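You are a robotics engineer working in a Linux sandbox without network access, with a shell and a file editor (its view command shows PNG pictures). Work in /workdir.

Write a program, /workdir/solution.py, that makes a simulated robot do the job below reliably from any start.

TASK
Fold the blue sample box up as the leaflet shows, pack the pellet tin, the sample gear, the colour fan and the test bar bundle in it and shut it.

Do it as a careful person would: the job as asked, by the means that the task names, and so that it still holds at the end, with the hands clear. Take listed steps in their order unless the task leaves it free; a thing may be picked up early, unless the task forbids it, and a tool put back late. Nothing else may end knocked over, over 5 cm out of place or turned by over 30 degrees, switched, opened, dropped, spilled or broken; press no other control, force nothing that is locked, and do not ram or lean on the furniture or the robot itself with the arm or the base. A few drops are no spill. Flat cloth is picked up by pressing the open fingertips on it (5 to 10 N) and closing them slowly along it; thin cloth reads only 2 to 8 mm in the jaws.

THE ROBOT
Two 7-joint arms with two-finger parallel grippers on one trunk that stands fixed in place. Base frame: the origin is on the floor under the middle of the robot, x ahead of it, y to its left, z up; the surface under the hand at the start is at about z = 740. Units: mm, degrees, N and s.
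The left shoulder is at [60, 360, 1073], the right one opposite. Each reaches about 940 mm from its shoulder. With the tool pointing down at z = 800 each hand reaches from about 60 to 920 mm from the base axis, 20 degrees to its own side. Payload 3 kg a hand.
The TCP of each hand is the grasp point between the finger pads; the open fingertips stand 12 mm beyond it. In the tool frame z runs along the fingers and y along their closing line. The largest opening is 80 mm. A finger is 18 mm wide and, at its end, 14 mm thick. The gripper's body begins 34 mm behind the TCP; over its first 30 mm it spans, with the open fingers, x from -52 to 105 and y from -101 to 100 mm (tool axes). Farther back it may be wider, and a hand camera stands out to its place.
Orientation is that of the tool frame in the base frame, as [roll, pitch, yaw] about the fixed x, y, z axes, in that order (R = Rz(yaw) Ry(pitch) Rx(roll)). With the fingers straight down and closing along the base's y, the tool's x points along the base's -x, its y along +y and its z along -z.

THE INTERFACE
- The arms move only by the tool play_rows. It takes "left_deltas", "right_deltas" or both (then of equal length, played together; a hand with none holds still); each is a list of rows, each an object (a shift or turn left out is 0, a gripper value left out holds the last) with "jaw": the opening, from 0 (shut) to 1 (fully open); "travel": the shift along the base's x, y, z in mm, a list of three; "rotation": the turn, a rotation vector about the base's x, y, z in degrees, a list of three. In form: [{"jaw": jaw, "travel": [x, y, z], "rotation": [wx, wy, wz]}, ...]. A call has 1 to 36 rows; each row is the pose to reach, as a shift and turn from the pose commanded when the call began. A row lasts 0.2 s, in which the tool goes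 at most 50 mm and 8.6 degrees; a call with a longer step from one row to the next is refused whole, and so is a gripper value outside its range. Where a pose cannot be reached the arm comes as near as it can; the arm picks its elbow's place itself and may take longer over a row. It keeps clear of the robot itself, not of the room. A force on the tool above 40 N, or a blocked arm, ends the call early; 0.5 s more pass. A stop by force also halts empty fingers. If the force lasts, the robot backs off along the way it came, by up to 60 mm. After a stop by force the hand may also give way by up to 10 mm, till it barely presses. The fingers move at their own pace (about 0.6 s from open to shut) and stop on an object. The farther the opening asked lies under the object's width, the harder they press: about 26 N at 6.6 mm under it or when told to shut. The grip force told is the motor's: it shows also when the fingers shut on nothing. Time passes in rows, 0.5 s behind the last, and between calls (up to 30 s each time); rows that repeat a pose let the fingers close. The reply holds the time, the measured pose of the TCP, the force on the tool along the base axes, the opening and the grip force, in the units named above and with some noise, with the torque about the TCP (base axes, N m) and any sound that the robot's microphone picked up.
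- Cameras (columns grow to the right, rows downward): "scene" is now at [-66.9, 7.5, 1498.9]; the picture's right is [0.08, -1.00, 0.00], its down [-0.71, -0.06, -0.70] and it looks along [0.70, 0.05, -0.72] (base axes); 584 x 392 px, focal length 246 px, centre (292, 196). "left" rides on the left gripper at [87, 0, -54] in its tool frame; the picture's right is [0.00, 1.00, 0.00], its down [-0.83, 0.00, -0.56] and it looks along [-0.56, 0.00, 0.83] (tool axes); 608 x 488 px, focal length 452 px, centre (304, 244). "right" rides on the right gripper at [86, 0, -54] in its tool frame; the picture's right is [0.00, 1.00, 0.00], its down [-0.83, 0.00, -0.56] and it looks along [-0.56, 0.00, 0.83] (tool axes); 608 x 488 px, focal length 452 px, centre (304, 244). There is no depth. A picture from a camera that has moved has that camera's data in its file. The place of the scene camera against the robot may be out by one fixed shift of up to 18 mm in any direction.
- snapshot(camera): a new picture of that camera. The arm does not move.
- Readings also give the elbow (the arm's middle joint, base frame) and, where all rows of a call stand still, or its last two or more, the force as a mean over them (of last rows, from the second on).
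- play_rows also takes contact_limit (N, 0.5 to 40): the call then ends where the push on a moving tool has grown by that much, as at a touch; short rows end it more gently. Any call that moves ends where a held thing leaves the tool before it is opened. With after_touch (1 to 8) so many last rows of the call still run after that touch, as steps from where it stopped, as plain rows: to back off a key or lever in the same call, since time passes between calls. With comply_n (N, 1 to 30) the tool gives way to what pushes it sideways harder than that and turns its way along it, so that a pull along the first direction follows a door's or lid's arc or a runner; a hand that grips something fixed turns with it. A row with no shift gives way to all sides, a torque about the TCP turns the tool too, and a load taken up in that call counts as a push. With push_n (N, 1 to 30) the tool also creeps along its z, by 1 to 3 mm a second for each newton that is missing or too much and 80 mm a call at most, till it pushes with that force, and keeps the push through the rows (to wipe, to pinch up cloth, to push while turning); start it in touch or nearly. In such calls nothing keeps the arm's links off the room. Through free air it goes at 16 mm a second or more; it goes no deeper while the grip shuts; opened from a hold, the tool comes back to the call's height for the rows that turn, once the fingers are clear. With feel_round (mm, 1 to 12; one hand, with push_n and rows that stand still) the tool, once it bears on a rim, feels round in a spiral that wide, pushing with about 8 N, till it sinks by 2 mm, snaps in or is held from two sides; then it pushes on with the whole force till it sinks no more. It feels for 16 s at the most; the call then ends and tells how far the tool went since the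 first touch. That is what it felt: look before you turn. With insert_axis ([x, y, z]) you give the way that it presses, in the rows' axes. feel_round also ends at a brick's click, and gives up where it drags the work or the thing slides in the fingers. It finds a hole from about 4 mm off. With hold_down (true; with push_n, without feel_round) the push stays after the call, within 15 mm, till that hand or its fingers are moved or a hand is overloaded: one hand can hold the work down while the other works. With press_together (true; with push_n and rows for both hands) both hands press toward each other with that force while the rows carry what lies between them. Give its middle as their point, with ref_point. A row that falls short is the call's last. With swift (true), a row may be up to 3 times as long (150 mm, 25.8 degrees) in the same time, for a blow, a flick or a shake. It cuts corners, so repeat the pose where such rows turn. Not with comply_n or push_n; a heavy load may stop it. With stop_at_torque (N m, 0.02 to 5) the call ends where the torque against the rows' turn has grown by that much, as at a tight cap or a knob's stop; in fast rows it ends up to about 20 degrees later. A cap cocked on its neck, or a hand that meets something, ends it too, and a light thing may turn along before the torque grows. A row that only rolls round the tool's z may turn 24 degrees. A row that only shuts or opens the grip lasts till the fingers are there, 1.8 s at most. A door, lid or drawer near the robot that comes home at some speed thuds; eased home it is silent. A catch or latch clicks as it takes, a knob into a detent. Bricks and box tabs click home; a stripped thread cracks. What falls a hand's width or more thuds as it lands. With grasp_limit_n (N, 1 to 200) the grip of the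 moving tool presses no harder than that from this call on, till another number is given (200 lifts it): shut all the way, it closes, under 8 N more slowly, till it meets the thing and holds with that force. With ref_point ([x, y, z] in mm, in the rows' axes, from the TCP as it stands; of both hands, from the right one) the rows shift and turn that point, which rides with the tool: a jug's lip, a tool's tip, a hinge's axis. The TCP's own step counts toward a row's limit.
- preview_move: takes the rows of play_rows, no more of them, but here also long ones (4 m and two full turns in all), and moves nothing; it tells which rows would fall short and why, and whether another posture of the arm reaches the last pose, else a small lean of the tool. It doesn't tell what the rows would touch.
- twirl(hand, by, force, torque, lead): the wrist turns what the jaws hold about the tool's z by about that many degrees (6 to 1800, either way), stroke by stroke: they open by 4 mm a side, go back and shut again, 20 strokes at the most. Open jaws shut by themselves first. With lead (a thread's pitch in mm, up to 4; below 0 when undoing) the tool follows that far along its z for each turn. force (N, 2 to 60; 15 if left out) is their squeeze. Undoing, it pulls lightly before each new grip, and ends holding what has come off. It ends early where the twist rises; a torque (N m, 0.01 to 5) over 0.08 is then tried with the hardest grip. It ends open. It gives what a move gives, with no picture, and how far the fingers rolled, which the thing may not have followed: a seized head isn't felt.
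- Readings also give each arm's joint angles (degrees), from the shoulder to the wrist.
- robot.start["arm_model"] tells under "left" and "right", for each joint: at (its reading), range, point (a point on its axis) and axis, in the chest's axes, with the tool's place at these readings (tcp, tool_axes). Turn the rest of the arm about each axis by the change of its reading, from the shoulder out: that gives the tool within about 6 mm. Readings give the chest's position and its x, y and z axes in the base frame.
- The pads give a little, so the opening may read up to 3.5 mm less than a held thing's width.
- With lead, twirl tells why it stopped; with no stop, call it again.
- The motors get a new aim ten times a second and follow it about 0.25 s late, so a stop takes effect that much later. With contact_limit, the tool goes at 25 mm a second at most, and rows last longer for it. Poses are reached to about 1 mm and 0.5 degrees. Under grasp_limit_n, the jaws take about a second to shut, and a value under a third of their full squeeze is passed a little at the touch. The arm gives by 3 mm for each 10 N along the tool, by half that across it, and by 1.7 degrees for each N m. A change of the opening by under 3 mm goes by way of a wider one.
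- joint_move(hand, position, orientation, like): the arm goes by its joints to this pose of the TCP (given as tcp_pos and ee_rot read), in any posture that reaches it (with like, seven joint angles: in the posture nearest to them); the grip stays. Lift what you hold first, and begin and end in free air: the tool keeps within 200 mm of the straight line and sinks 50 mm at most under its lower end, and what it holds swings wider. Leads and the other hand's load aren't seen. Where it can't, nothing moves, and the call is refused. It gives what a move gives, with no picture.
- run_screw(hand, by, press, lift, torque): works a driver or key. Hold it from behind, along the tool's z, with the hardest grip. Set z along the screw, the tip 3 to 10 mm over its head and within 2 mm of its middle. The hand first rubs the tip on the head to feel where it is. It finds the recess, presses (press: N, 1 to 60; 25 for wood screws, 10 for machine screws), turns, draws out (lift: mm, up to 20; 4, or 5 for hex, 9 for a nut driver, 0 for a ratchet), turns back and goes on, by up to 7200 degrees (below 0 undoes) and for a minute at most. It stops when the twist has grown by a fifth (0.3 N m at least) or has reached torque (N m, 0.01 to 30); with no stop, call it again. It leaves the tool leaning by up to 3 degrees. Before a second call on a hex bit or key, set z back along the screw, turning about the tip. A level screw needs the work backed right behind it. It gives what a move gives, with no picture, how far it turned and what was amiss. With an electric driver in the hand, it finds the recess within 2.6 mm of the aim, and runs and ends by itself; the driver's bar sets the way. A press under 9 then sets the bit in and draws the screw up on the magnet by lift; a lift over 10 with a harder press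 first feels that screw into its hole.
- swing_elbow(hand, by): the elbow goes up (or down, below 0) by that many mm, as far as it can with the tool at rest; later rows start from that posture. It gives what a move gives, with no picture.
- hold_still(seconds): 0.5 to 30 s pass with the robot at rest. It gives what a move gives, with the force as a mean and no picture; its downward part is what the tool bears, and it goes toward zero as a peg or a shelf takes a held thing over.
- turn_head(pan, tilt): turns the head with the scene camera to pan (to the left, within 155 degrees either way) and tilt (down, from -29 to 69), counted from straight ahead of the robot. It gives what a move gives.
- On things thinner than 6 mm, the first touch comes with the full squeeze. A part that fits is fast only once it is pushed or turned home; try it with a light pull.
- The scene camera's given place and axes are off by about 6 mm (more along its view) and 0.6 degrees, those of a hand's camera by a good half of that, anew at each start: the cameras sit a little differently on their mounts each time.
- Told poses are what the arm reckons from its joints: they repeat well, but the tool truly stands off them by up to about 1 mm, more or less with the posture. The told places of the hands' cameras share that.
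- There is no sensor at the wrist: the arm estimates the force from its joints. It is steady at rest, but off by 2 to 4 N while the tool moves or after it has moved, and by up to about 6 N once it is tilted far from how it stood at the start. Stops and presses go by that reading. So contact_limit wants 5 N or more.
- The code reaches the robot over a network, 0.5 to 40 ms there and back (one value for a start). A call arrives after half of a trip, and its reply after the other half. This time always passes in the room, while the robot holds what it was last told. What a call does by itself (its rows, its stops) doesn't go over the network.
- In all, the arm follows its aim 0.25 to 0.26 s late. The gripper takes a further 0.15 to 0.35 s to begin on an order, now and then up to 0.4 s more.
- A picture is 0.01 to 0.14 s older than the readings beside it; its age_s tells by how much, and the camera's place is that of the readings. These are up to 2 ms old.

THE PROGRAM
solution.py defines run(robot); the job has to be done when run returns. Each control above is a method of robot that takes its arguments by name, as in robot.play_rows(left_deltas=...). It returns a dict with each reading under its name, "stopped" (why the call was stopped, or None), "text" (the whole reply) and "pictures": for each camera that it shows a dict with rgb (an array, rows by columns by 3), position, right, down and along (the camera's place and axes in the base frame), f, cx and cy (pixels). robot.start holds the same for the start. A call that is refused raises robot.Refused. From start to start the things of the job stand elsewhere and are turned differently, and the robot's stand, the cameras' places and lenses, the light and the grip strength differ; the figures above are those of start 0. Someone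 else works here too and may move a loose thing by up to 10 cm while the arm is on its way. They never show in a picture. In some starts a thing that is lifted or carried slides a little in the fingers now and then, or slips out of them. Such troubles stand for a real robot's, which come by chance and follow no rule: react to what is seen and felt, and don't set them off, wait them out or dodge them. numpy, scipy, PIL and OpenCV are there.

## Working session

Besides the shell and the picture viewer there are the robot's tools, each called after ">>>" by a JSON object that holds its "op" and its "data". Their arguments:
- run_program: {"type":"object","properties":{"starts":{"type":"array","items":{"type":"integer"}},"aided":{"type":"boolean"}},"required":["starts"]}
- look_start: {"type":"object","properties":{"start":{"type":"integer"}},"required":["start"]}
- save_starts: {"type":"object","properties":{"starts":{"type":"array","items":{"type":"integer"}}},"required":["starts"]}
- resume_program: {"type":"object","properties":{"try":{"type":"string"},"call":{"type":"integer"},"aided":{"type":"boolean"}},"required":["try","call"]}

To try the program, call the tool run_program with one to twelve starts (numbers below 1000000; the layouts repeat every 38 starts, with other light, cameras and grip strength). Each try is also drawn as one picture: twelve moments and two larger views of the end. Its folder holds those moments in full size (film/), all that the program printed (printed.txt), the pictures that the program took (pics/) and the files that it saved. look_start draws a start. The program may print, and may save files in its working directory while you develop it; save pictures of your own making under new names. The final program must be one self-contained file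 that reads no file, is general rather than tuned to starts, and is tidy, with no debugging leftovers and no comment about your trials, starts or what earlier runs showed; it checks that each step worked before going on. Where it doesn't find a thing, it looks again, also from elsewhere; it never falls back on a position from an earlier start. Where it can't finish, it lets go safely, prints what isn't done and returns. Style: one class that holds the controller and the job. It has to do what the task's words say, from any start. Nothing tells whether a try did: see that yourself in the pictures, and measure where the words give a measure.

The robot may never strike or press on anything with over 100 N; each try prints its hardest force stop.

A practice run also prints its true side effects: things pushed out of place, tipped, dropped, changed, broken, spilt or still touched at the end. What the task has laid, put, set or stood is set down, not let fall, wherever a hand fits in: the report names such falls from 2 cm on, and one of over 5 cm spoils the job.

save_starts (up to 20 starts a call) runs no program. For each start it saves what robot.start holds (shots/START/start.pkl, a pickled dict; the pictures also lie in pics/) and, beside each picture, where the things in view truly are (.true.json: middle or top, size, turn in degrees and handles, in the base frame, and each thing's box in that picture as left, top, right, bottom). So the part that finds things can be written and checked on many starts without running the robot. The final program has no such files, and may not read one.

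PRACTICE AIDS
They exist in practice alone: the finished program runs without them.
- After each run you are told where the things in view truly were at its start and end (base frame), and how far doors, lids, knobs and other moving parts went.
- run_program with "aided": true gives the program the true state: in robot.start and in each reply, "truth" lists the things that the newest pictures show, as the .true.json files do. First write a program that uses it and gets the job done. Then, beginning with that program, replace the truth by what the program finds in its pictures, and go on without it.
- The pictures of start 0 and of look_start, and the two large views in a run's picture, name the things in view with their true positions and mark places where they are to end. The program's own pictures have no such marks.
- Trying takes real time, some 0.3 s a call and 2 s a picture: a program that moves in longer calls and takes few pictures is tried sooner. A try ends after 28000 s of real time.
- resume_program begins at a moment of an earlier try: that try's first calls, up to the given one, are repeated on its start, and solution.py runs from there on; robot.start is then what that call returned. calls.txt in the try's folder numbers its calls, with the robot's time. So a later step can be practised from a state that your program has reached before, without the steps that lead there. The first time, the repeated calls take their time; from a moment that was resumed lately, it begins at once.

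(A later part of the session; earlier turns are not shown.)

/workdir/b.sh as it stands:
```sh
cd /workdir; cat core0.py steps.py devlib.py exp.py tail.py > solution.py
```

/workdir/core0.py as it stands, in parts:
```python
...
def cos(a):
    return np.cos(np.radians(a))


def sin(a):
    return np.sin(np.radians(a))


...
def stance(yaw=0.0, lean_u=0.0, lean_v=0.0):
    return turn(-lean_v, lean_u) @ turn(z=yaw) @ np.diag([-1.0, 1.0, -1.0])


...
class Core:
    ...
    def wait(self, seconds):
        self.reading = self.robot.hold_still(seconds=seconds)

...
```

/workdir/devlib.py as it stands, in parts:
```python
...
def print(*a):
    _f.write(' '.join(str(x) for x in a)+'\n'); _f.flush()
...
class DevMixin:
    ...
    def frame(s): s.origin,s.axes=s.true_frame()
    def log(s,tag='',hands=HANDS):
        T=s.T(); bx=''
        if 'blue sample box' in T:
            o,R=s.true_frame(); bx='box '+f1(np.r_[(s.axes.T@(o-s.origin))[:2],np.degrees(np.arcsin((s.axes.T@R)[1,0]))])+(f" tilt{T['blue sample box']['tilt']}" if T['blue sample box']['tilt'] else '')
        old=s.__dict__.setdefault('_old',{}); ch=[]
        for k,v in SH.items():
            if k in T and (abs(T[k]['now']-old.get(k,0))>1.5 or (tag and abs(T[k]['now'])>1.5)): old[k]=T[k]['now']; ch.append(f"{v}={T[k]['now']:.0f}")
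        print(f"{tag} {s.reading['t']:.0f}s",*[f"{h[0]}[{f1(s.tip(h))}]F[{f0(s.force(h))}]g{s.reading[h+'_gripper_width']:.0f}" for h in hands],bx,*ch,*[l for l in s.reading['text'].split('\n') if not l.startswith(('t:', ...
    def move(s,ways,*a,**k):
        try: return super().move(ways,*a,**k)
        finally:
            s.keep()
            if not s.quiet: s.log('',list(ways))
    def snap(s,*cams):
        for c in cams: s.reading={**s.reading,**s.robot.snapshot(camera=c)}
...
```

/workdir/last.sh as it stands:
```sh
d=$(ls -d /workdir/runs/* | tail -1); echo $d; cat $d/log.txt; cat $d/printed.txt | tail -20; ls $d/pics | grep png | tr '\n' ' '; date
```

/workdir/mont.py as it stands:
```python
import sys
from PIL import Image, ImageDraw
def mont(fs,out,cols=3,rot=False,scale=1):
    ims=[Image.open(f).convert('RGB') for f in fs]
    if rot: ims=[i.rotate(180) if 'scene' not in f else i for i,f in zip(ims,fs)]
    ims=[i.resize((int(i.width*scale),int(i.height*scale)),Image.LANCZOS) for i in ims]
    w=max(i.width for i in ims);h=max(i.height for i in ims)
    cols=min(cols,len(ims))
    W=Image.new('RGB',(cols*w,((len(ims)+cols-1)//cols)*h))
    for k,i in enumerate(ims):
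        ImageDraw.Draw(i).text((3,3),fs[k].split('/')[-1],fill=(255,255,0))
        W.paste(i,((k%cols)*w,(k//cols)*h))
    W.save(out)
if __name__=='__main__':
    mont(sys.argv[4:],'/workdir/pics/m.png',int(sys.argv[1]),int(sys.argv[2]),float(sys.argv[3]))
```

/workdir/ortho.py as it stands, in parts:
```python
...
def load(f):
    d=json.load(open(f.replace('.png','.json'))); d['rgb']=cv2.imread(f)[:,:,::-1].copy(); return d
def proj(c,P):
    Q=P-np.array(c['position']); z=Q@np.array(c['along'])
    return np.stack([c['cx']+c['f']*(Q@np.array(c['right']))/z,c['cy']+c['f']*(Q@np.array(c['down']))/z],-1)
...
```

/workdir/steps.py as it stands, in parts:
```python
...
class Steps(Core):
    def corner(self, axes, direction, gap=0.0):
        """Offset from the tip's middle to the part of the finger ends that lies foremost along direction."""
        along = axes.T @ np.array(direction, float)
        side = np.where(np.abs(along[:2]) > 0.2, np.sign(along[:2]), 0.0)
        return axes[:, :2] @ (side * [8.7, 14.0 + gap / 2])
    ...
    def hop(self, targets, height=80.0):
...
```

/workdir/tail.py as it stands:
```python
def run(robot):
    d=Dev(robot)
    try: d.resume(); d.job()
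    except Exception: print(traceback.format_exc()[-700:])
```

```bash
cd /workdir && ./last.sh | cut -c1-200
```

```text
/workdir/runs/052_start12
state from /workdir/runs/051_start12/state.pkl 370.4
 372s l[0.6,61.1,138.2]F[-2,2,2]g0 box 0.0,-0.0,-0.0 tilt1 RS=89 LFE=91 LBE=91 RBE=91 FW=90 WT=81 IW=98 BW=90 LID=19 FL=56 LW=94 RW=89
 376s l[-0.0,86.3,102.1]F[-0,2,4]g80 box 0.1,-0.0,-0.0
 377s l[0.1,67.3,72.1]F[-0,0,4]g80 box 0.0,0.0,-0.1 LS=89 LID=41
 378s r[-0.1,-86.1,54.2]F[-2,-3,4]g80 box 0.0,0.0,-0.1
 380s r[-0.5,-150.0,89.7]F[-0,-2,2]g80 box -0.2,-6.0,-0.2 LID=37
 381s l[0.8,61.5,68.8]F[-2,-1,4]g80 box -0.2,-13.0,-0.4 LID=44
 382s l[0.8,57.2,64.5]F[-3,0,4]g80 box -0.5,-16.1,-0.5 LID=54
 383s l[0.4,55.3,59.3]F[-1,1,2]g80 box -1.9,-18.9,-0.5 LID=63
 384s r[0.9,-106.1,89.8]F[-1,-4,0]g80 box -1.2,-20.0,-0.4 LID=60 FL=86
 386s r[-0.7,-100.0,78.3]F[-1,-4,1]g80 box -1.8,-19.9,-0.5 LID=62 FL=93
 386s r[-0.9,-96.0,74.3]F[-1,-5,2]g80 box -1.7,-19.9,-0.2 FL=95
 387s r[-0.6,-92.4,70.7]F[-1,-4,2]g80 box -1.5,-20.0,-0.2
 388s r[-0.4,-87.1,67.6]F[-0,-4,1]g80 box -1.3,-20.0,-0.2 FL=103
 389s r[-0.3,-81.5,66.1]F[-0,-4,2]g80 box -1.4,-20.0,-0.2 FL=110
 391s l[1.5,53.6,59.2]F[-2,4,10]g80 r[-0.4,-81.9,55.0]F[-1,-4,-1]g80 box -0.8,-20.1,-0.2 LID=67 FL=114
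 391s l[1.8,51.0,58.4]F[-2,2,12]g80 box -0.6,-23.1,-0.2 LID=70 FL=128
 393s r[-1.3,-124.7,75.1]F[-0,-0,1]g80 box -0.7,-23.1,-0.2 LID=76 FL=67
 394s l[0.2,50.7,50.7]F[-2,-1,4]g80 box -1.1,-24.0,-0.2 LID=82 FL=63
 394s l[0.8,50.4,50.6]F[-3,1,7]g80 box -0.5,-24.1,-0.4 LID=85 FL=46
 395s l[1.4,50.0,51.3]F[-5,4,13]g80 box 0.0,-25.1,-0.3 FL=33
SHUT 410s l[1.9,49.3,51.4]F[-4,1,12]g80 r[-1.4,-124.7,75.1]F[-1,-0,2]g80 box 0.5,-25.3,-0.5 LS=89 RS=89 LBE=91 RBE=91 FW=90 WT=81 IW=98 BW=90 LID=87 FL=33 LW=94 RW=89
 412s l[1.5,61.4,51.2]F[-4,-5,12]g80 box 0.3,-17.1,-0.4 BW=87 LID=90 FL=27
 415s l[0.3,64.3,124.9]F[-1,0,-0]g80 box -0.2,-23.0,0.1 LBE=88 RBE=88 BW=74 LID=57 FL=54
FREE 415s l[0.3,64.3,124.9]F[-1,0,-0]g80 r[-1.2,-124.6,74.9]F[-1,-1,1]g80 box -0.2,-23.0,0.1 LS=89 RS=89 LBE=88 RBE=88 FW=90 WT=82 IW=98 BW=74 LID=57 FL=54 LW=94 RW=89
FREE 421s l[0.3,64.3,125.0]F[-1,-0,-0]g80 r[-1.2,-124.5,74.9]F[-2,-0,2]g80 box -0.2,-23.1,0.2 LS=89 RS=89 LBE=88 RBE=88 FW=90 WT=82 IW=98 BW=74 LID=57 FL=54 LW=94 RW=89
FREE 452s l[0.3,64.3,125.0]F[-1,-1,0]g80 r[-1.2,-124.5,74.9]F[-2,-2,0]g80 box -0.1,-23.2,0.1 LS=89 RS=89 LBE=88 RBE=88 FW=90 WT=82 IW=98 BW=74 LID=57 FL=54 LW=94 RW=88
201_right.png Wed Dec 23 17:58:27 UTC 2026
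```

```bash
cd /workdir
cat > exp.py <<'E'
class Dev(DevMixin,Steps):
    def job(s):
        s.frame()
        at=s.lid_at
        def run(pts,**k): s.move({'left':list(pts)},**k)
        def lid(a,L,back=0): return at(back-L*sin(a)+1.5*cos(a),52.7+L*cos(a)+1.5*sin(a)+max(0,17.4*sin(a-75)),max(15,55-a))
        def nose(a,f,r=33):
            axes=stance(90,0,-35)
            spot=np.array([0,86.5-163*sin(a)-r*sin(a+f)+1.5*cos(a+f),52.7+163*cos(a)+r*cos(a+f)+1.5*sin(a+f)])
            return spot-s.corner(axes,[0,1,0]),axes,80
        run([lid(72,92)],speed=20)
        s.hop({'right':nose(72,30,36)},height=100)
        for f in (57,72,87,100): s.move({'right':[nose(72,f)]},speed=20)
        s.snap('right')
        s.move({'left':[lid(79,92)],'right':[nose(76,98,30)]},speed=15)
        run([lid(84,92)],speed=15)
        s.move({'right':[([0,-125,75],)]},speed=60)
        for a in (88,91,94): run([lid(a,92)],speed=15)
        s.wait(15); s.log('SHUT')
        run([lid(84,92),lid(70,92),at(-90,120,15)],speed=20); s.log('FREE')
        s.wait(5); s.log('FREE')
        s.wait(30); s.log('FREE')
E
./b.sh; awk '$2>376 && $2<390' runs/051_start12/calls.txt
```

```text
153 377.6 s play_rows
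154 386.1 s hold_still
155 389.5 s play_rows
```

>>> {"op": "resume_program", "data": {"try": "051_start12", "call": 153, "aided": true}}

```text
start 12: the program ran to its end; ended at 447 s after 17 calls; force stops 0; side effects: sb box lid is still touched; picture: runs/053_start12/film.png
truly, at the start (base frame, mm): blue sample box middle [558.0, 20.0, 741.0], turned 7.0 degrees; pellet tin middle [603.0, -330.0, 749.0], turned -19.0 degrees; blue sample box inside top [558.0, 22.0, 743.0], turned 7.0 degrees; sample gear middle [857.0, -206.0, 748.0], turned -154.0 degrees; colour fan middle [733.0, 462.0, 748.0], turned 65.0 degrees; test bar bundle middle [495.0, 426.0, 748.0], turned -66.0 degrees; blue sample box left lid wing middle [425.0, 228.0, 741.0], turned to 0.0 degrees (shut 90.0, open 0.0); blue sample box left front ear middle [456.0, -105.0, 741.0], turned to -0.0 degrees (shut 90.0, open 0.0); blue sample box inner wall middle [579.0, -148.0, 741.0], turned to -0.0 degrees (shut 90.0, open 0.0); blue sample box lid middle [532.0, 238.0, 741.0], turned to 0.0 degrees (shut 90.0, open 0.0); blue sample box lid flap middle [520.0, 340.0, 741.0], turned to 0.0 degrees (shut 90.0, open 0.0); blue sample box wall top middle [575.0, -120.0, 741.0], turned to -0.0 degrees (shut 90.0, open 0.0); blue sample box front wall middle [572.0, -91.0, 741.0], turned to -0.0 degrees (shut 90.0, open 0.0); blue sample box left back ear middle [429.0, 117.0, 741.0], turned to 0.0 degrees (shut 90.0, open 0.0); blue sample box back wall middle [545.0, 132.0, 741.0], turned to -0.0 degrees (shut 90.0, open 0.0); blue sample box right lid wing middle [637.0, 254.0, 741.0], turned to 0.0 degrees (shut 90.0, open 0.0)
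truly, at the end (base frame, mm): blue sample box middle [568.0, 24.0, 741.0], turned 7.0 degrees; pellet tin middle [603.0, -330.0, 749.0], turned -19.0 degrees; sample gear middle [857.0, -206.0, 748.0], turned -154.0 degrees; colour fan middle [733.0, 462.0, 748.0], turned 65.0 degrees; test bar bundle middle [490.0, 423.0, 748.0], turned -62.0 degrees; blue sample box lid middle [565.0, 48.0, 837.0], turned to 63.7 degrees (shut 90.0, open 0.0); blue sample box wall top middle [578.0, -59.0, 793.0], turned to 80.8 degrees (shut 90.0, open 0.0); blue sample box lid flap middle [576.0, -40.0, 883.0], turned to 27.8 degrees (shut 90.0, open 0.0); blue sample box front wall middle [578.0, -62.0, 767.0], turned to 89.5 degrees (shut 90.0, open 0.0); blue sample box inner wall middle [577.0, -55.0, 768.0], turned to 98.3 degrees (shut 90.0, open 0.0); blue sample box left lid wing middle [482.0, 24.0, 822.0], turned to 94.4 degrees (shut 90.0, open 0.0); blue sample box right lid wing middle [653.0, 45.0, 822.0], turned to 88.5 degrees (shut 90.0, open 0.0); blue sample box back wall middle [557.0, 113.0, 767.0], turned to 83.2 degrees (shut 90.0, open 0.0); blue sample box left side middle [476.0, 13.0, 767.0], turned to 89.1 degrees (shut 90.0, open 0.0); blue sample box right side middle [659.0, 35.0, 767.0], turned to 89.1 degrees (shut 90.0, open 0.0); blue sample box left back ear middle [495.0, 99.0, 767.0], turned to 89.1 degrees (shut 90.0, open 0.0)
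truly, parts that move: blue sample box left lid wing turns from 90 (shut) to 0 (open) degrees: 0 at the start, 0 to 94.6 on the way, 94.4 at the end; blue sample box left front ear turns from 90 (shut) to 0 (open) degrees: -0 at the start, -0 to -0 on the way, -0 at the end; blue sample box inner wall turns from 90 (shut) to 0 (open) degrees: -0 at the start, -0 to 98.4 on the way, 98.3 at the end; blue sample box lid turns from 90 (shut) to 0 (open) degrees: 0 at the start, 0 to 87.8 on the way, 63.7 at the end; blue sample box lid flap turns from 90 (shut) to 0 (open) degrees: 0 at the start, 0 to 72.3 on the way, 27.8 at the end; blue sample box wall top turns from 90 (shut) to 0 (open) degrees: -0 at the start, -0 to 80.8 on the way, 80.8 at the end; blue sample box front wall turns from 90 (shut) to 0 (open) degrees: -0 at the start, -0 to 90.2 on the way, 89.5 at the end; blue sample box left back ear turns from 90 (shut) to 0 (open) degrees: 0 at the start, 0 to 90.9 on the way, 89.1 at the end
```

```bash
cd /workdir && ./last.sh | cut -c1-200
```

```text
/workdir/runs/053_start12
state from /workdir/runs/051_start12/state.pkl 377.6
 378s l[0.5,7.9,81.0]F[-1,-2,3]g0 box 0.1,0.0,0.1 LS=89 RS=89 FW=90 WT=81 IW=98 BW=90 LID=71 FL=56 LW=94 RW=89
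 380s r[0.3,-110.5,92.3]F[-0,-2,2]g80 box 0.1,-1.0,0.1
 381s r[0.1,-102.7,78.4]F[-2,-2,2]g80 box 0.1,-0.9,0.3 FL=60
 382s r[-0.0,-96.7,72.3]F[-0,-2,1]g80 box -0.0,4.2,0.4 FL=65
 384s r[0.3,-89.6,66.9]F[-1,-0,3]g80 box 0.2,12.2,0.4 LID=73
 384s r[0.7,-82.2,65.5]F[-1,-4,2]g80 box 0.4,15.1,0.4 FL=72
 386s l[0.4,5.0,71.2]F[0,1,2]g0 r[-0.2,-83.1,57.2]F[-2,-1,2]g80 box 0.4,15.1,0.4 LID=80 FL=60
 387s l[0.4,3.5,65.3]F[1,-0,3]g0 box 0.4,15.1,0.4 LID=84 FL=55
 388s r[-0.5,-125.3,74.0]F[-1,-1,0]g80 box 0.2,15.2,0.4 FL=53
 389s l[0.3,3.1,61.9]F[-1,0,7]g0 box 0.4,15.1,0.5 LID=86 FL=40
 390s l[0.3,3.1,60.5]F[-3,1,12]g0 box 0.5,15.1,0.4 FL=31
 391s l[0.5,2.9,58.9]F[-5,2,16]g0 box 0.6,15.1,0.3 LID=88 FL=14
SHUT 407s l[1.3,2.4,58.5]F[-3,1,15]g0 r[-0.4,-125.2,74.2]F[-1,-1,2]g80 box 1.4,14.9,0.2 LS=89 RS=89 FW=90 WT=81 IW=98 BW=90 LID=88 FL=11 LW=94 RW=89
 411s l[-0.1,5.0,118.9]F[-1,-1,-1]g0 box 0.5,6.1,0.5 BW=83 LID=64 FL=28
FREE 411s l[-0.1,5.0,118.9]F[-1,-1,-1]g0 r[-0.3,-125.3,75.1]F[-1,-2,1]g80 box 0.5,6.1,0.5 LS=89 RS=89 FW=90 WT=81 IW=98 BW=83 LID=64 FL=28 LW=94 RW=89
FREE 416s l[0.0,5.0,118.7]F[-1,-1,-1]g0 r[-0.3,-125.3,75.1]F[-0,-2,1]g80 box 0.5,6.1,0.5 LS=89 RS=89 FW=90 WT=81 IW=98 BW=83 LID=64 FL=28 LW=94 RW=89
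FREE 447s l[0.0,5.0,118.7]F[-1,-1,-0]g0 r[-0.3,-125.3,75.1]F[-2,-2,0]g80 box 0.5,6.1,0.5 LS=89 RS=89 FW=90 WT=81 IW=98 BW=83 LID=64 FL=28 LW=94 RW=88
198_right.png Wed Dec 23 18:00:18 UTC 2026
```

```bash
cd /workdir
cat > exp.py <<'E'
class Dev(DevMixin,Steps):
    def job(s):
        def run(pts,**k): s.move({'left':list(pts)},**k)
        def cage(a,v,lift=0):
            lean=90-a+np.degrees(np.arcsin((12.7*sin(a)+1.5)/80))
            axes=stance(0,0,lean)
            return np.array([0,v,40+lift])-40*axes[:,1],axes,80
        axes=stance(90,0,-35)
        def point(v,z): return np.array([0,v,z])-s.corner(axes,[0,1,0]),axes,80
        def nose(a,f,r=33):
            return point(88.5-163*sin(a)-r*sin(a+f)+1.5*cos(a+f),52.7+163*cos(a)+r*cos(a+f)+1.5*sin(a+f))
        s.move({'right':[point(-140,46)]},speed=80)
        for v in (-110,-100,-92,-84): s.move({'right':[point(v,46)]},speed=25)
        s.move({'right':[point(-92,46),point(-118,50),point(-118,85),nose(72,40,36)]},speed=40)
        for f in (57,72,87,100): s.move({'right':[nose(72,f)]},speed=20)
        s.snap('right')
        s.move({'left':[cage(79,90)],'right':[nose(76,98,30)]},speed=15)
        run([cage(84,90)],speed=15)
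        s.move({'right':[([0,-125,75],)]},speed=60)
        for a in (88,91,94): run([cage(a,90)],speed=15)
        s.wait(15); s.log('SHUT')
        run([cage(94,93,6),cage(94,98,20),cage(94,104,80)],speed=20); s.log('FREE')
        s.wait(5); s.log('FREE')
        s.wait(30); s.log('FREE')
E
./b.sh; awk '$2>380 && $2<385' runs/052_start12/calls.txt
```

```text
155 380.7 s play_rows
156 381.8 s play_rows
157 382.6 s play_rows
158 384.1 s play_rows
```

>>> {"op": "resume_program", "data": {"try": "052_start12", "call": 157, "aided": true}}

```text
start 12: the program ran to its end; ended at 459 s after 21 calls; force stops 0; side effects: none; picture: runs/054_start12/film.png
truly, at the start (base frame, mm): blue sample box middle [558.0, 20.0, 741.0], turned 7.0 degrees; pellet tin middle [603.0, -330.0, 749.0], turned -19.0 degrees; blue sample box inside top [558.0, 22.0, 743.0], turned 7.0 degrees; sample gear middle [857.0, -206.0, 748.0], turned -154.0 degrees; colour fan middle [733.0, 462.0, 748.0], turned 65.0 degrees; test bar bundle middle [495.0, 426.0, 748.0], turned -66.0 degrees; blue sample box left lid wing middle [425.0, 228.0, 741.0], turned to 0.0 degrees (shut 90.0, open 0.0); blue sample box left front ear middle [456.0, -105.0, 741.0], turned to -0.0 degrees (shut 90.0, open 0.0); blue sample box inner wall middle [579.0, -148.0, 741.0], turned to -0.0 degrees (shut 90.0, open 0.0); blue sample box lid middle [532.0, 238.0, 741.0], turned to 0.0 degrees (shut 90.0, open 0.0); blue sample box lid flap middle [520.0, 340.0, 741.0], turned to 0.0 degrees (shut 90.0, open 0.0); blue sample box wall top middle [575.0, -120.0, 741.0], turned to -0.0 degrees (shut 90.0, open 0.0); blue sample box front wall middle [572.0, -91.0, 741.0], turned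 to -0.0 degrees (shut 90.0, open 0.0); blue sample box left back ear middle [429.0, 117.0, 741.0], turned to 0.0 degrees (shut 90.0, open 0.0); blue sample box back wall middle [545.0, 132.0, 741.0], turned to -0.0 degrees (shut 90.0, open 0.0); blue sample box right lid wing middle [637.0, 254.0, 741.0], turned to 0.0 degrees (shut 90.0, open 0.0)
truly, at the end (base frame, mm): blue sample box middle [565.0, 24.0, 741.0], turned 6.0 degrees; pellet tin middle [603.0, -330.0, 749.0], turned -19.0 degrees; sample gear middle [857.0, -206.0, 748.0], turned -154.0 degrees; colour fan middle [733.0, 462.0, 748.0], turned 65.0 degrees; test bar bundle middle [490.0, 423.0, 748.0], turned -62.0 degrees; blue sample box wall top middle [574.0, -59.0, 793.0], turned to 81.5 degrees (shut 90.0, open 0.0); blue sample box front wall middle [575.0, -62.0, 767.0], turned to 89.5 degrees (shut 90.0, open 0.0); blue sample box inner wall middle [574.0, -55.0, 768.0], turned to 97.6 degrees (shut 90.0, open 0.0); blue sample box lid flap middle [573.0, -51.0, 765.0], turned to 85.1 degrees (shut 90.0, open 0.0); blue sample box lid middle [564.0, 31.0, 789.0], turned to 94.6 degrees (shut 90.0, open 0.0); blue sample box back wall middle [556.0, 111.0, 767.0], turned to 87.7 degrees (shut 90.0, open 0.0); blue sample box right lid wing middle [652.0, 38.0, 769.0], turned to 88.6 degrees (shut 90.0, open 0.0); blue sample box left lid wing middle [480.0, 19.0, 769.0], turned to 94.2 degrees (shut 90.0, open 0.0); blue sample box right side middle [656.0, 34.0, 767.0], turned to 89.7 degrees (shut 90.0, open 0.0); blue sample box left side middle [474.0, 14.0, 767.0], turned to 89.7 degrees (shut 90.0, open 0.0); leaflet middle [912.0, 139.0, 873.0], turned -93.0 degrees
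truly, parts that move: blue sample box left lid wing turns from 90 (shut) to 0 (open) degrees: 0 at the start, 0 to 94.6 on the way, 94.2 at the end; blue sample box left front ear turns from 90 (shut) to 0 (open) degrees: -0 at the start, -0 to -0 on the way, -0 at the end; blue sample box inner wall turns from 90 (shut) to 0 (open) degrees: -0 at the start, -0 to 98.4 on the way, 97.6 at the end; blue sample box lid turns from 90 (shut) to 0 (open) degrees: 0 at the start, 0 to 94.6 on the way, 94.6 at the end; blue sample box lid flap turns from 90 (shut) to 0 (open) degrees: 0 at the start, 0 to 97.6 on the way, 85.1 at the end; blue sample box wall top turns from 90 (shut) to 0 (open) degrees: -0 at the start, -0 to 81.6 on the way, 81.5 at the end; blue sample box front wall turns from 90 (shut) to 0 (open) degrees: -0 at the start, -0 to 90.5 on the way, 89.5 at the end; blue sample box left back ear turns from 90 (shut) to 0 (open) degrees: 0 at the start, 0 to 90.9 on the way, 89.7 at the end
```

```bash
cd /workdir && ./last.sh | cut -c1-200
```

```text
/workdir/runs/054_start12
state from /workdir/runs/052_start12/state.pkl 382.6
 384s r[0.6,-147.1,40.5]F[-2,-0,2]g80 box -2.0,-19.9,-0.5 LBE=91 RBE=91 FW=90 WT=81 IW=98 BW=90 LID=63 FL=56 LW=94 RW=89
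 386s r[0.7,-116.8,40.9]F[-1,-1,1]g80 box -2.0,-19.9,-0.5
 387s r[0.9,-108.4,41.3]F[-1,-4,1]g80 box -1.9,-12.9,-0.2 LID=66
 388s r[0.6,-100.0,40.8]F[-0,-4,1]g80 box -1.8,-4.8,-0.1 LID=69
 389s r[0.3,-92.1,41.0]F[-1,-5,2]g80 box -1.7,2.2,-0.1 LID=70
 392s r[0.6,-107.5,85.5]F[-1,-1,0]g80 box -1.9,1.2,-0.1
 393s r[0.6,-100.7,78.1]F[-2,-1,2]g80 box -1.9,1.2,-0.1 FL=62
 394s r[0.9,-95.3,72.4]F[-1,-5,3]g80 box -1.9,1.2,-0.1 FL=73
 395s r[0.7,-87.8,67.8]F[-2,-3,2]g80 box -1.8,1.3,-0.2 FL=86
 396s r[0.6,-80.6,65.8]F[-1,-4,3]g80 box -1.7,1.3,-0.1 FL=98
 398s l[0.3,52.9,55.7]F[-3,1,2]g80 r[0.8,-81.6,57.3]F[-1,-2,2]g80 box -1.6,2.1,0.1 LID=78 FL=96
 398s l[0.7,52.2,53.2]F[-3,2,4]g80 box -1.1,1.2,-0.2 BW=88 LID=84 FL=93
 400s r[0.2,-126.0,74.2]F[-1,0,0]g80 box -1.7,-0.8,-0.1 LID=86 FL=91
 401s l[0.9,51.0,50.1]F[-1,0,1]g80 box -1.2,-1.8,-0.2 LID=89 FL=90
 401s l[0.9,49.9,47.6]F[-3,0,2]g80 box -1.4,-1.8,-0.2 LID=92 FL=88
 402s l[1.1,49.7,46.1]F[-2,1,6]g80 box -1.4,-1.8,-0.2 LID=94 FL=86
SHUT 418s l[1.3,49.9,46.1]F[-2,0,6]g80 r[0.2,-125.3,74.4]F[-0,-1,1]g80 box -1.3,-1.9,-0.2 LBE=90 RBE=90 FW=90 WT=82 IW=98 BW=88 LID=94 FL=86 LW=94 RW=89
 423s l[-0.1,64.0,124.7]F[-1,-0,-2]g80 box -1.9,-1.8,-0.1
FREE 423s l[-0.1,64.0,124.7]F[-1,-0,-2]g80 r[0.2,-125.4,74.3]F[-2,-1,0]g80 box -1.9,-1.8,-0.1 LBE=90 RBE=90 FW=90 WT=82 IW=98 BW=88 LID=95 FL=85 LW=94 RW=89
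FREE 428s l[-0.1,64.0,124.5]F[-1,-1,-2]g80 r[0.2,-125.4,74.3]F[-2,-2,1]g80 box -1.9,-1.8,-0.1 LBE=90 RBE=90 FW=90 WT=82 IW=98 BW=88 LID=95 FL=85 LW=94 RW=89
FREE 459s l[-0.1,64.0,124.5]F[-2,-1,-0]g80 r[0.2,-125.4,74.3]F[-2,-2,0]g80 box -1.9,-1.8,-0.1 LBE=90 RBE=90 FW=90 WT=82 IW=98 BW=88 LID=95 FL=85 LW=94 RW=89
207_right.png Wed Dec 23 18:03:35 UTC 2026
```

```bash
cd /workdir && cp exp.py exp_tuck.py
python3 mont.py 3 180 0.7 runs/054_start12/pics/207_right.png runs/054_start12/film/1[01]*.png
```

```text
(no output)
```

View /workdir/pics/m.png

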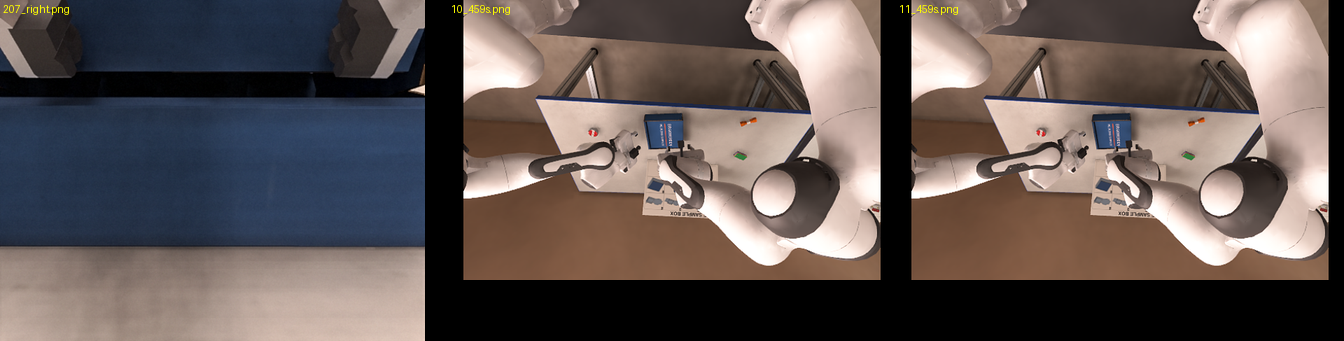

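```bash
cd /workdir && cat show_truth.py ortho.py | head -70; cat kin.py
```

```text
import json,sys,glob
for s in range(38):
    try: fs=sorted(glob.glob(f'shots/{s}/pics/*.true.json'))
    except: continue
    if not fs: continue
    T={}
    for f in fs:
        for t in json.load(open(f))['things']: T[t['name']]=t
    print(s, end=' ')
    for n,t in T.items():
        if 'moves' not in t: print('|',n[-10:], [int(v) for v in t.get('centre',t.get('top'))[:2]], [int(v) for v in t['size']], int(t['yaw']),end=' ')
    print()
import json,numpy as np,cv2
def load(f):
    d=json.load(open(f.replace('.png','.json'))); d['rgb']=cv2.imread(f)[:,:,::-1].copy(); return d
def proj(c,P):
    Q=P-np.array(c['position']); z=Q@np.array(c['along'])
    return np.stack([c['cx']+c['f']*(Q@np.array(c['right']))/z,c['cy']+c['f']*(Q@np.array(c['down']))/z],-1)
if __name__=='__main__':
    a=np.radians(15.8);c0=np.array([618,35,743.])
    S=3
    v,u=np.meshgrid(np.arange(360,-220,-1/S),np.arange(160,-160,-1/S))
    P=c0+np.stack([u*np.cos(a)-v*np.sin(a),u*np.sin(a)+v*np.cos(a),0*u],-1)
    out=np.zeros(u.shape+(3,),np.uint8);best=np.full(u.shape,1e9)
    for n in (18,20,23,25):
        c=load(f'runs/002_start0/pics/0{n}_left.png');p=proj(c,P).astype(np.float32)
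        im=cv2.remap(c['rgb'],p[...,0]-.5,p[...,1]-.5,cv2.INTER_CUBIC)
        d=np.abs(p[...,0]-304);m=d<best;out[m]=im[m];best[m]=d[m]
    out=np.clip(out*1.4,0,255).astype(np.uint8)
    for k in range(-200,360,50):
        x=int((360-k)*S);cv2.line(out,(x,0),(x,12),(255,0,0));cv2.putText(out,str(k),(x,25),0,.5,(255,0,0))
    for k in range(-150,160,50):
        x=int((160-k)*S);cv2.line(out,(0,x),(12,x),(255,0,0));cv2.putText(out,str(k),(14,x),0,.5,(255,0,0))
    cv2.imwrite('pics/o.png',out[:,:,::-1])
import numpy as np,pickle
from scipy.spatial.transform import Rotation as Rot
S=pickle.load(open('/workdir/shots/0/start.pkl','rb')); AM=S['arm_model']; CH=np.array([0,0,1073.1])
def rot(a,t):
    a=np.array(a);a=a/np.linalg.norm(a);K=np.array([[0,-a[2],a[1]],[a[2],0,-a[0]],[-a[1],a[0],0]]);return np.eye(3)+np.sin(t)*K+(1-np.cos(t))*K@K
def fk(h,q):
    m=AM[h];R=np.eye(3);t=np.zeros(3);P=[];A=[]
    for i in range(7):
        p=np.array(m['point'][i]);a=np.array(m['axis'][i])
        P.append(R@p+t+CH);A.append(R@a)
        Ri=rot(a,np.radians(q[i]-m['at'][i]));t=t+R@(p-Ri@p);R=R@Ri
    return R@np.array(m['tcp'])+t+CH,R@np.array(m['tool_axes']).T,np.array(P),np.array(A)
def caps(h,q,sg=None):
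    p,R,P,A=fk(h,q)
    sg=sg or (1 if h=='right' else -1)
    f=A[4]*(1 if h=='right' else -1); y=A[5]*sg; W=P[4]; z=R[:,2]
    return [(P[1],P[2],62),(P[3]-A[3]*55,P[3]+A[3]*55,58),(W-310*f,W-210*f,58),(W-200*f+70*y,W-40*f+90*y,32),(W-10*y,W+80*y,50),(p-255*z,p-150*z,45),(W,p-207*z,48)]

from lib0 import ori,rz,DOWN
import builtins;print=builtins.print
def ik(h,q,p,R,n=None):
    q=np.array(q,float);p0,R0,_,_=fk(h,q);w=Rot.from_matrix(R@R0.T).as_rotvec()
    n=n or int(max(np.linalg.norm(p-p0)/30,np.linalg.norm(w)/.1))+1;rg=np.array(AM[h]['range'])
    for i in list(range(1,n+1))+[n]*3:
        pt=p0+(p-p0)*i/n;Rt=Rot.from_rotvec(w*i/n).as_matrix()@R0
        pc,Rc,P,A=fk(h,q)
        e=np.r_[(pt-pc)/300,Rot.from_matrix(Rt@Rc.T).as_rotvec()]
        J=np.vstack([np.cross(A,pc-P).T/300,A.T])
        q=np.clip(q+np.degrees(J.T@np.linalg.solve(J@J.T+1e-4*np.eye(6),e)),rg[:,0],rg[:,1])
    return q
def gap(ql,qr):
    t=np.linspace(0,1,8)[:,None];best=(1e9,)
    for i,(a,b,r) in enumerate(caps('left',ql)):
        for j,(c,d,s) in enumerate(caps('right',qr)):
            D=np.linalg.norm((a+(b-a)*t)[:,None]-(c+(d-c)*t)[None],axis=2).min()-r-s
            best=min(best,(round(D),i,j))
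    return best
BOX=[(558,20,7),(435,-60,0),(435,60,10),(520,-80,-5),(520,80,12),(605,-50,10),(605,50,-3),(605,0,3)]
def pose(box,h,q,Q,q0=None):
    A=rz(box[2]);R=A@Q;p=np.array([box[0],box[1],740])+A@np.array(q,float)-12*R[:,2]
    return ik(h,S[h+'_joint angles'] if q0 is None else q0,p,R)
def test(name,l,L,r,Rr):
    o=[];m=[]
    for b in BOX:
        ql,qr=pose(b,'left',l,L),pose(b,'right',r,Rr);o.append(gap(ql,qr)[0])
        rg=np.array(AM['left']['range']);m.append([np.minimum(q-rg[:,0],rg[:,1]-q) for q in (ql,qr)])
    m=np.min(m,0);print(name,o,'margins',[(int(x.argmin())+1,int(x.min())) for x in m])
```

View /workdir/pics/all.png

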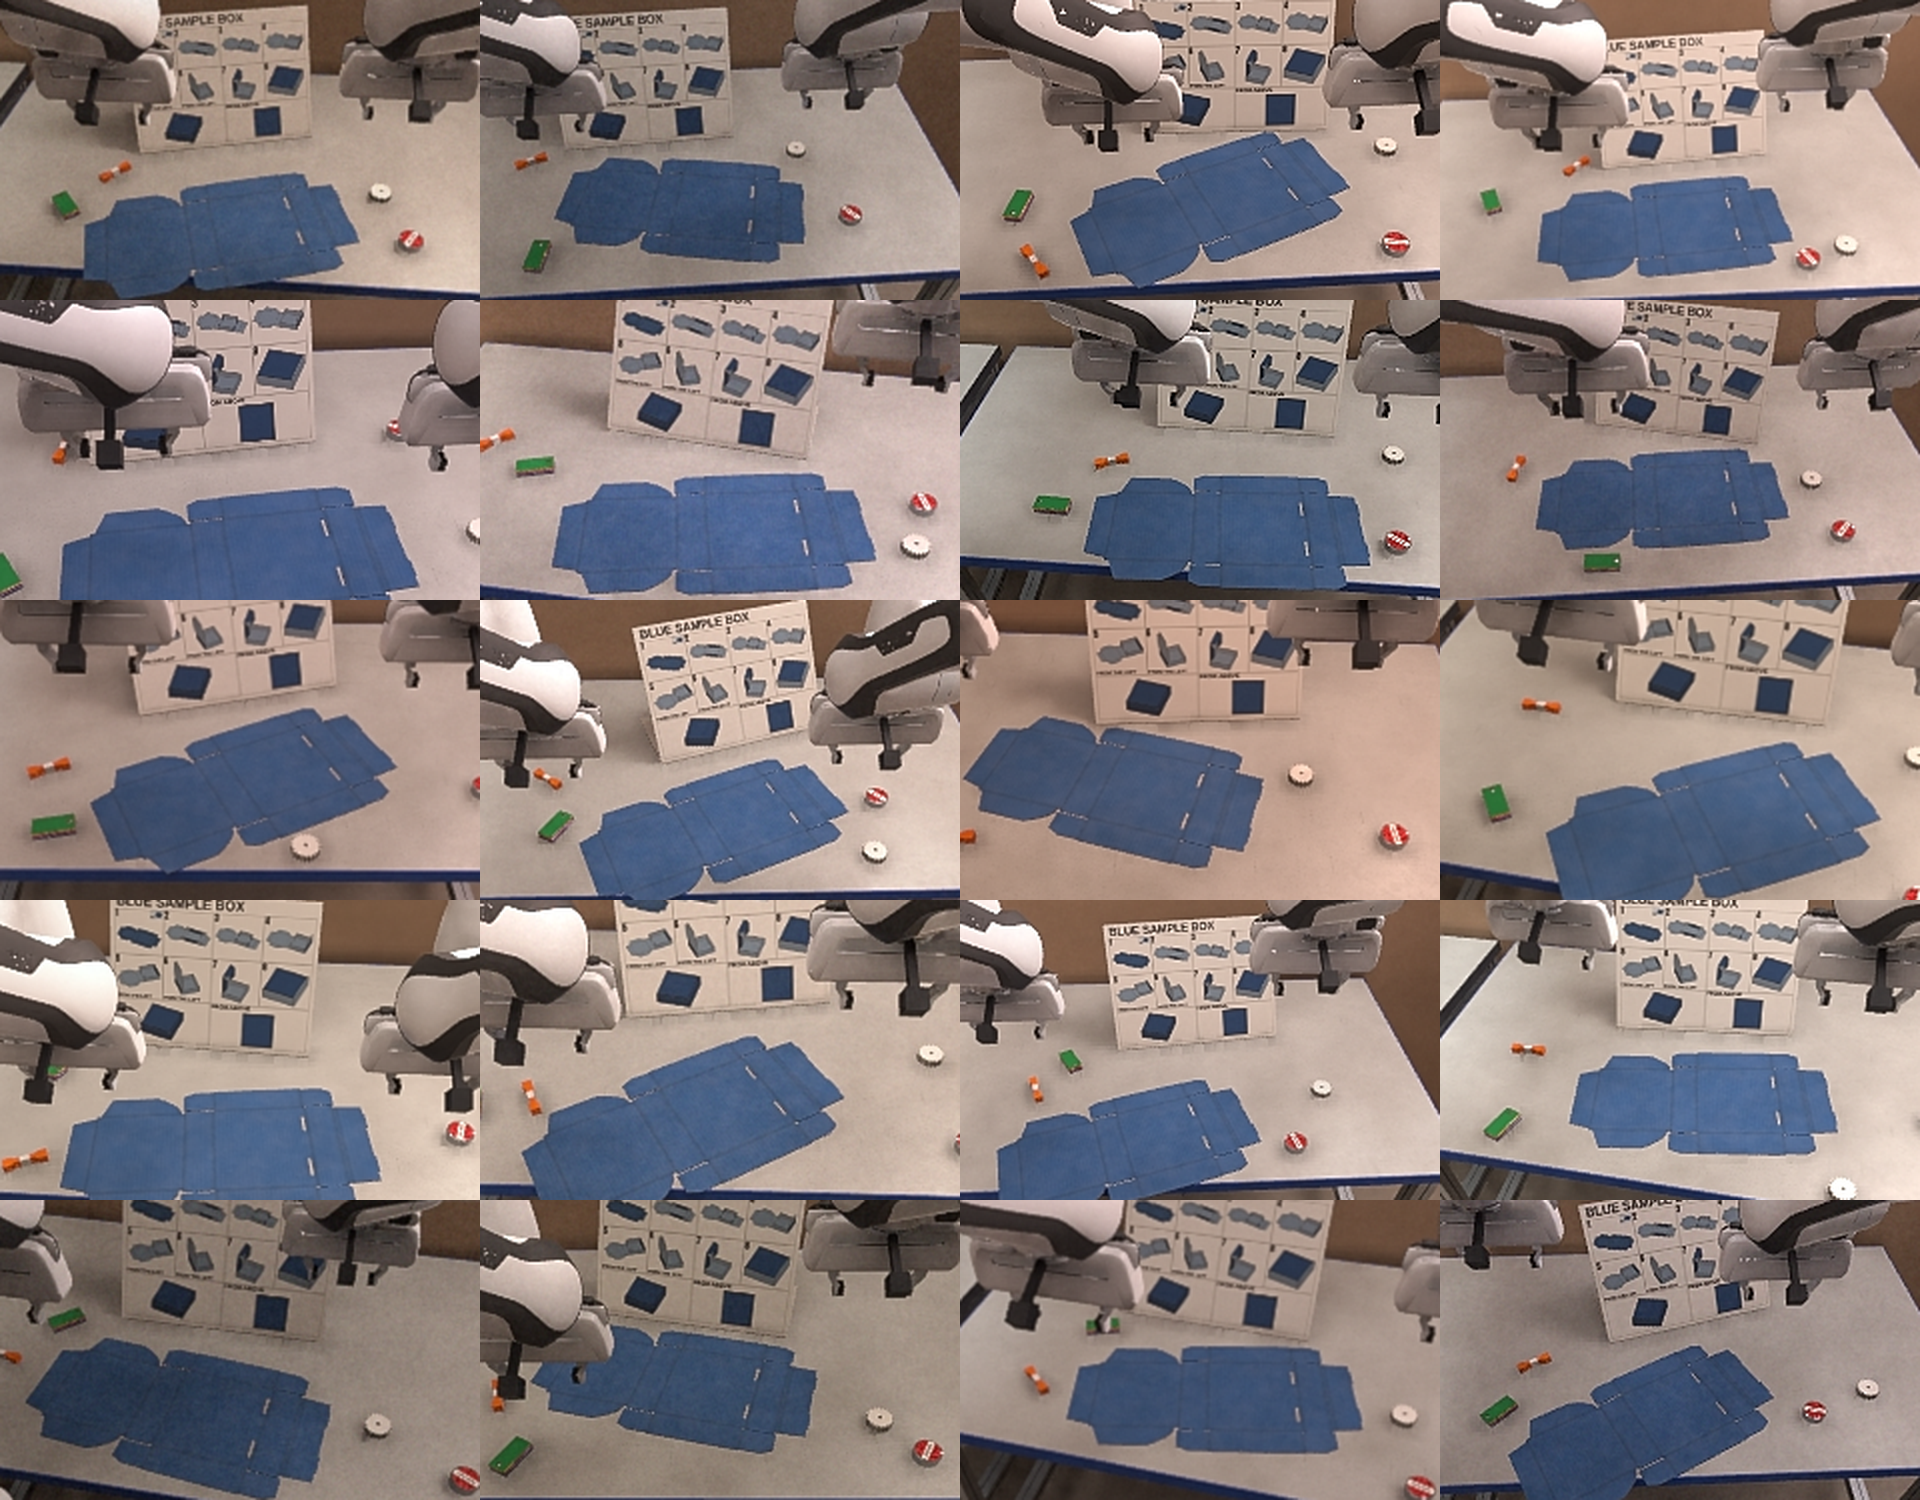

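```bash
cd /workdir && cat > tops.py <<'E'
import json,glob,numpy as np,cv2,pickle
from ortho import proj
out=[]
for s in range(20):
    T={}
    for f in sorted(glob.glob(f'shots/{s}/pics/*.true.json')):
        for t in json.load(open(f))['things']: T[t['name']]=t
    st=pickle.load(open(f'shots/{s}/start.pkl','rb'))
    print(s,*[f"{n.split()[-1][:4]}({t['centre'][0]:.0f},{t['centre'][1]:.0f},{t['yaw']:.0f})" for n,t in T.items() if 'moves' not in t and 'centre' in t], 'z',T['blue sample box']['foot_top_z'][0], 'head',st['head pan, tilt'], np.round(st['left_tcp_pos']), np.round(st['right_tcp_pos']))
    c=st['pictures']['scene']
    y,x=np.meshgrid(np.arange(950,-850,-5.),np.arange(1250,250,-5.))
    p=proj(c,np.stack([x,y,0*x+741],-1)).astype(np.float32)
    im=cv2.remap(c['rgb'],p[...,0]-.5,p[...,1]-.5,cv2.INTER_LINEAR)
    cv2.putText(im,str(s),(3,15),0,.5,(255,255,0))
    for yy in(-600,0,600): cv2.line(im,(int((950-yy)/5),190),(int((950-yy)/5),200),(255,255,0))
    out.append(im)
cv2.imwrite('pics/m.png',np.vstack([np.hstack(out[i:i+4]) for i in range(0,20,4)])[:,:,::-1])
E
python3 tops.py
```

```text
0 box(618,35,16) tin(589,-271,-36) gear(726,-230,174) fan(639,438,-140) bund(752,361,-43) z 740.0 head [4.5, 45.7] [ 557.  260. 1040.] [ 608. -186. 1032.]
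1 box(583,-43,-9) tin(528,-331,38) gear(747,-253,-10) fan(467,320,173) bund(750,389,115) z 740.0 head [-3.8, 49.5] [ 552.  237. 1002.] [ 598. -263.  997.]
2 box(649,-116,22) tin(486,-370,80) gear(752,-431,95) fan(627,332,-12) bund(489,279,-143) z 740.0 head [-3.5, 48.1] [554. 104. 974.] [ 484. -284. 1039.]
3 box(680,-79,5) tin(551,-295,-156) gear(585,-383,-81) fan(760,390,-156) bund(882,208,-41) z 740.0 head [-3.0, 44.0] [ 566.  142. 1049.] [ 634. -265. 1062.]
4 box(537,-134,4) tin(824,-393,66) gear(562,-463,61) fan(523,295,-147) bund(815,240,-10) z 740.0 head [-4.4, 46.5] [ 480.   75. 1030.] [ 432. -327. 1028.]
5 box(676,49,12) tin(772,-245,-164) gear(666,-222,27) fan(768,486,109) bund(836,597,138) z 740.0 head [8.5, 43.8] [ 321.  689. 1025.] [ 646. -131. 1075.]
6 box(547,-63,3) tin(521,-315,54) gear(773,-353,128) fan(566,366,-92) bund(706,271,-68) z 740.0 head [4.6, 49.2] [ 557.  148. 1030.] [ 524. -256. 1053.]
7 box(620,-88,1) tin(486,-382,-44) gear(640,-356,-96) fan(443,110,88) bund(722,321,169) z 740.0 head [-4.2, 49.7] [ 523.  102. 1061.] [ 583. -350. 1007.]
8 box(711,-86,26) tin(655,-440,-33) gear(520,-112,172) fan(563,301,101) bund(705,340,-67) z 740.0 head [-0.1, 47.2] [ 553.  174. 1070.] [ 603. -288. 1017.]
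9 box(683,-86,24) tin(716,-361,-139) gear(566,-323,-53) fan(649,307,152) bund(795,356,-128) z 740.0 head [-1.1, 44.8] [542. 251. 987.] [ 583. -262.  974.]
10 box(583,98,-14) tin(485,-325,6) gear(624,-180,-3) fan(647,529,80) bund(457,423,100) z 740.0 head [1.7, 51.2] [ 572.  394. 1008.] [ 529. -170. 1075.]
11 box(584,9,31) tin(445,-248,164) gear(767,-270,157) fan(509,440,-145) bund(769,454,-90) z 740.0 head [11.2, 49.3] [ 516.  274. 1058.] [ 608. -229. 1014.]
12 box(558,20,7) tin(603,-330,-19) gear(857,-206,-154) fan(733,462,65) bund(495,426,-66) z 740.0 head [4.5, 46.3] [450. 272. 989.] [ 477. -204.  977.]
13 box(609,19,31) tin(525,-381,-41) gear(740,-362,49) fan(589,464,-166) bund(612,362,-153) z 740.0 head [1.3, 48.0] [ 467.  242. 1007.] [ 500. -177. 1057.]
14 box(561,29,16) tin(517,-250,-165) gear(679,-344,34) fan(806,263,31) bund(708,330,22) z 740.0 head [-2.8, 47.1] [604. 289. 991.] [ 591. -229. 1080.]
15 box(615,31,10) tin(620,-359,-129) gear(423,-176,40) fan(458,485,161) bund(678,521,92) z 740.0 head [10.1, 50.1] [ 593.  351. 1050.] [ 526. -122. 1078.]
16 box(503,162,-6) tin(439,-263,-120) gear(527,-122,-50) fan(692,517,134) bund(574,603,-99) leaf(823,201,-90) z 740.0 head [10.0, 50.5] [ 381.  403. 1051.] [643. -20. 972.]
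17 box(689,29,-13) tin(516,-339,-31) gear(594,-274,9) fan(512,365,-27) bund(658,430,-164) z 740.0 head [0.4, 48.0] [478. 247. 972.] [ 582. -203. 1039.]
18 box(701,100,13) tin(540,-201,74) gear(705,-178,-145) fan(824,447,-68) bund(634,512,49) z 740.0 head [13.4, 46.6] [ 453.  318. 1066.] [ 557. -178. 1045.]
19 box(498,-16,29) tin(466,-301,75) gear(525,-431,174) fan(499,355,-42) bund(637,305,119) z 740.0 head [-2.2, 52.4] [ 558.  254. 1065.] [ 521. -187. 1016.]
```

View /workdir/pics/m.png

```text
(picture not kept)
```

```bash
cd /workdir && ls runs | tail -3 && python3 ortho.py && cat runs/002_start0/pics/018_left.json
```

```text
052_start12
053_start12
054_start12
{"position": [552.5, 285.3, 986.4], "right": [-0.2729, 0.962, -0.0053], "down": [0.9494, 0.2702, 0.1602], "along": [0.1555, 0.0387, -0.987], "f": 451.7, "cx": 304.0, "cy": 244.0, "age_s": 0.11}
```

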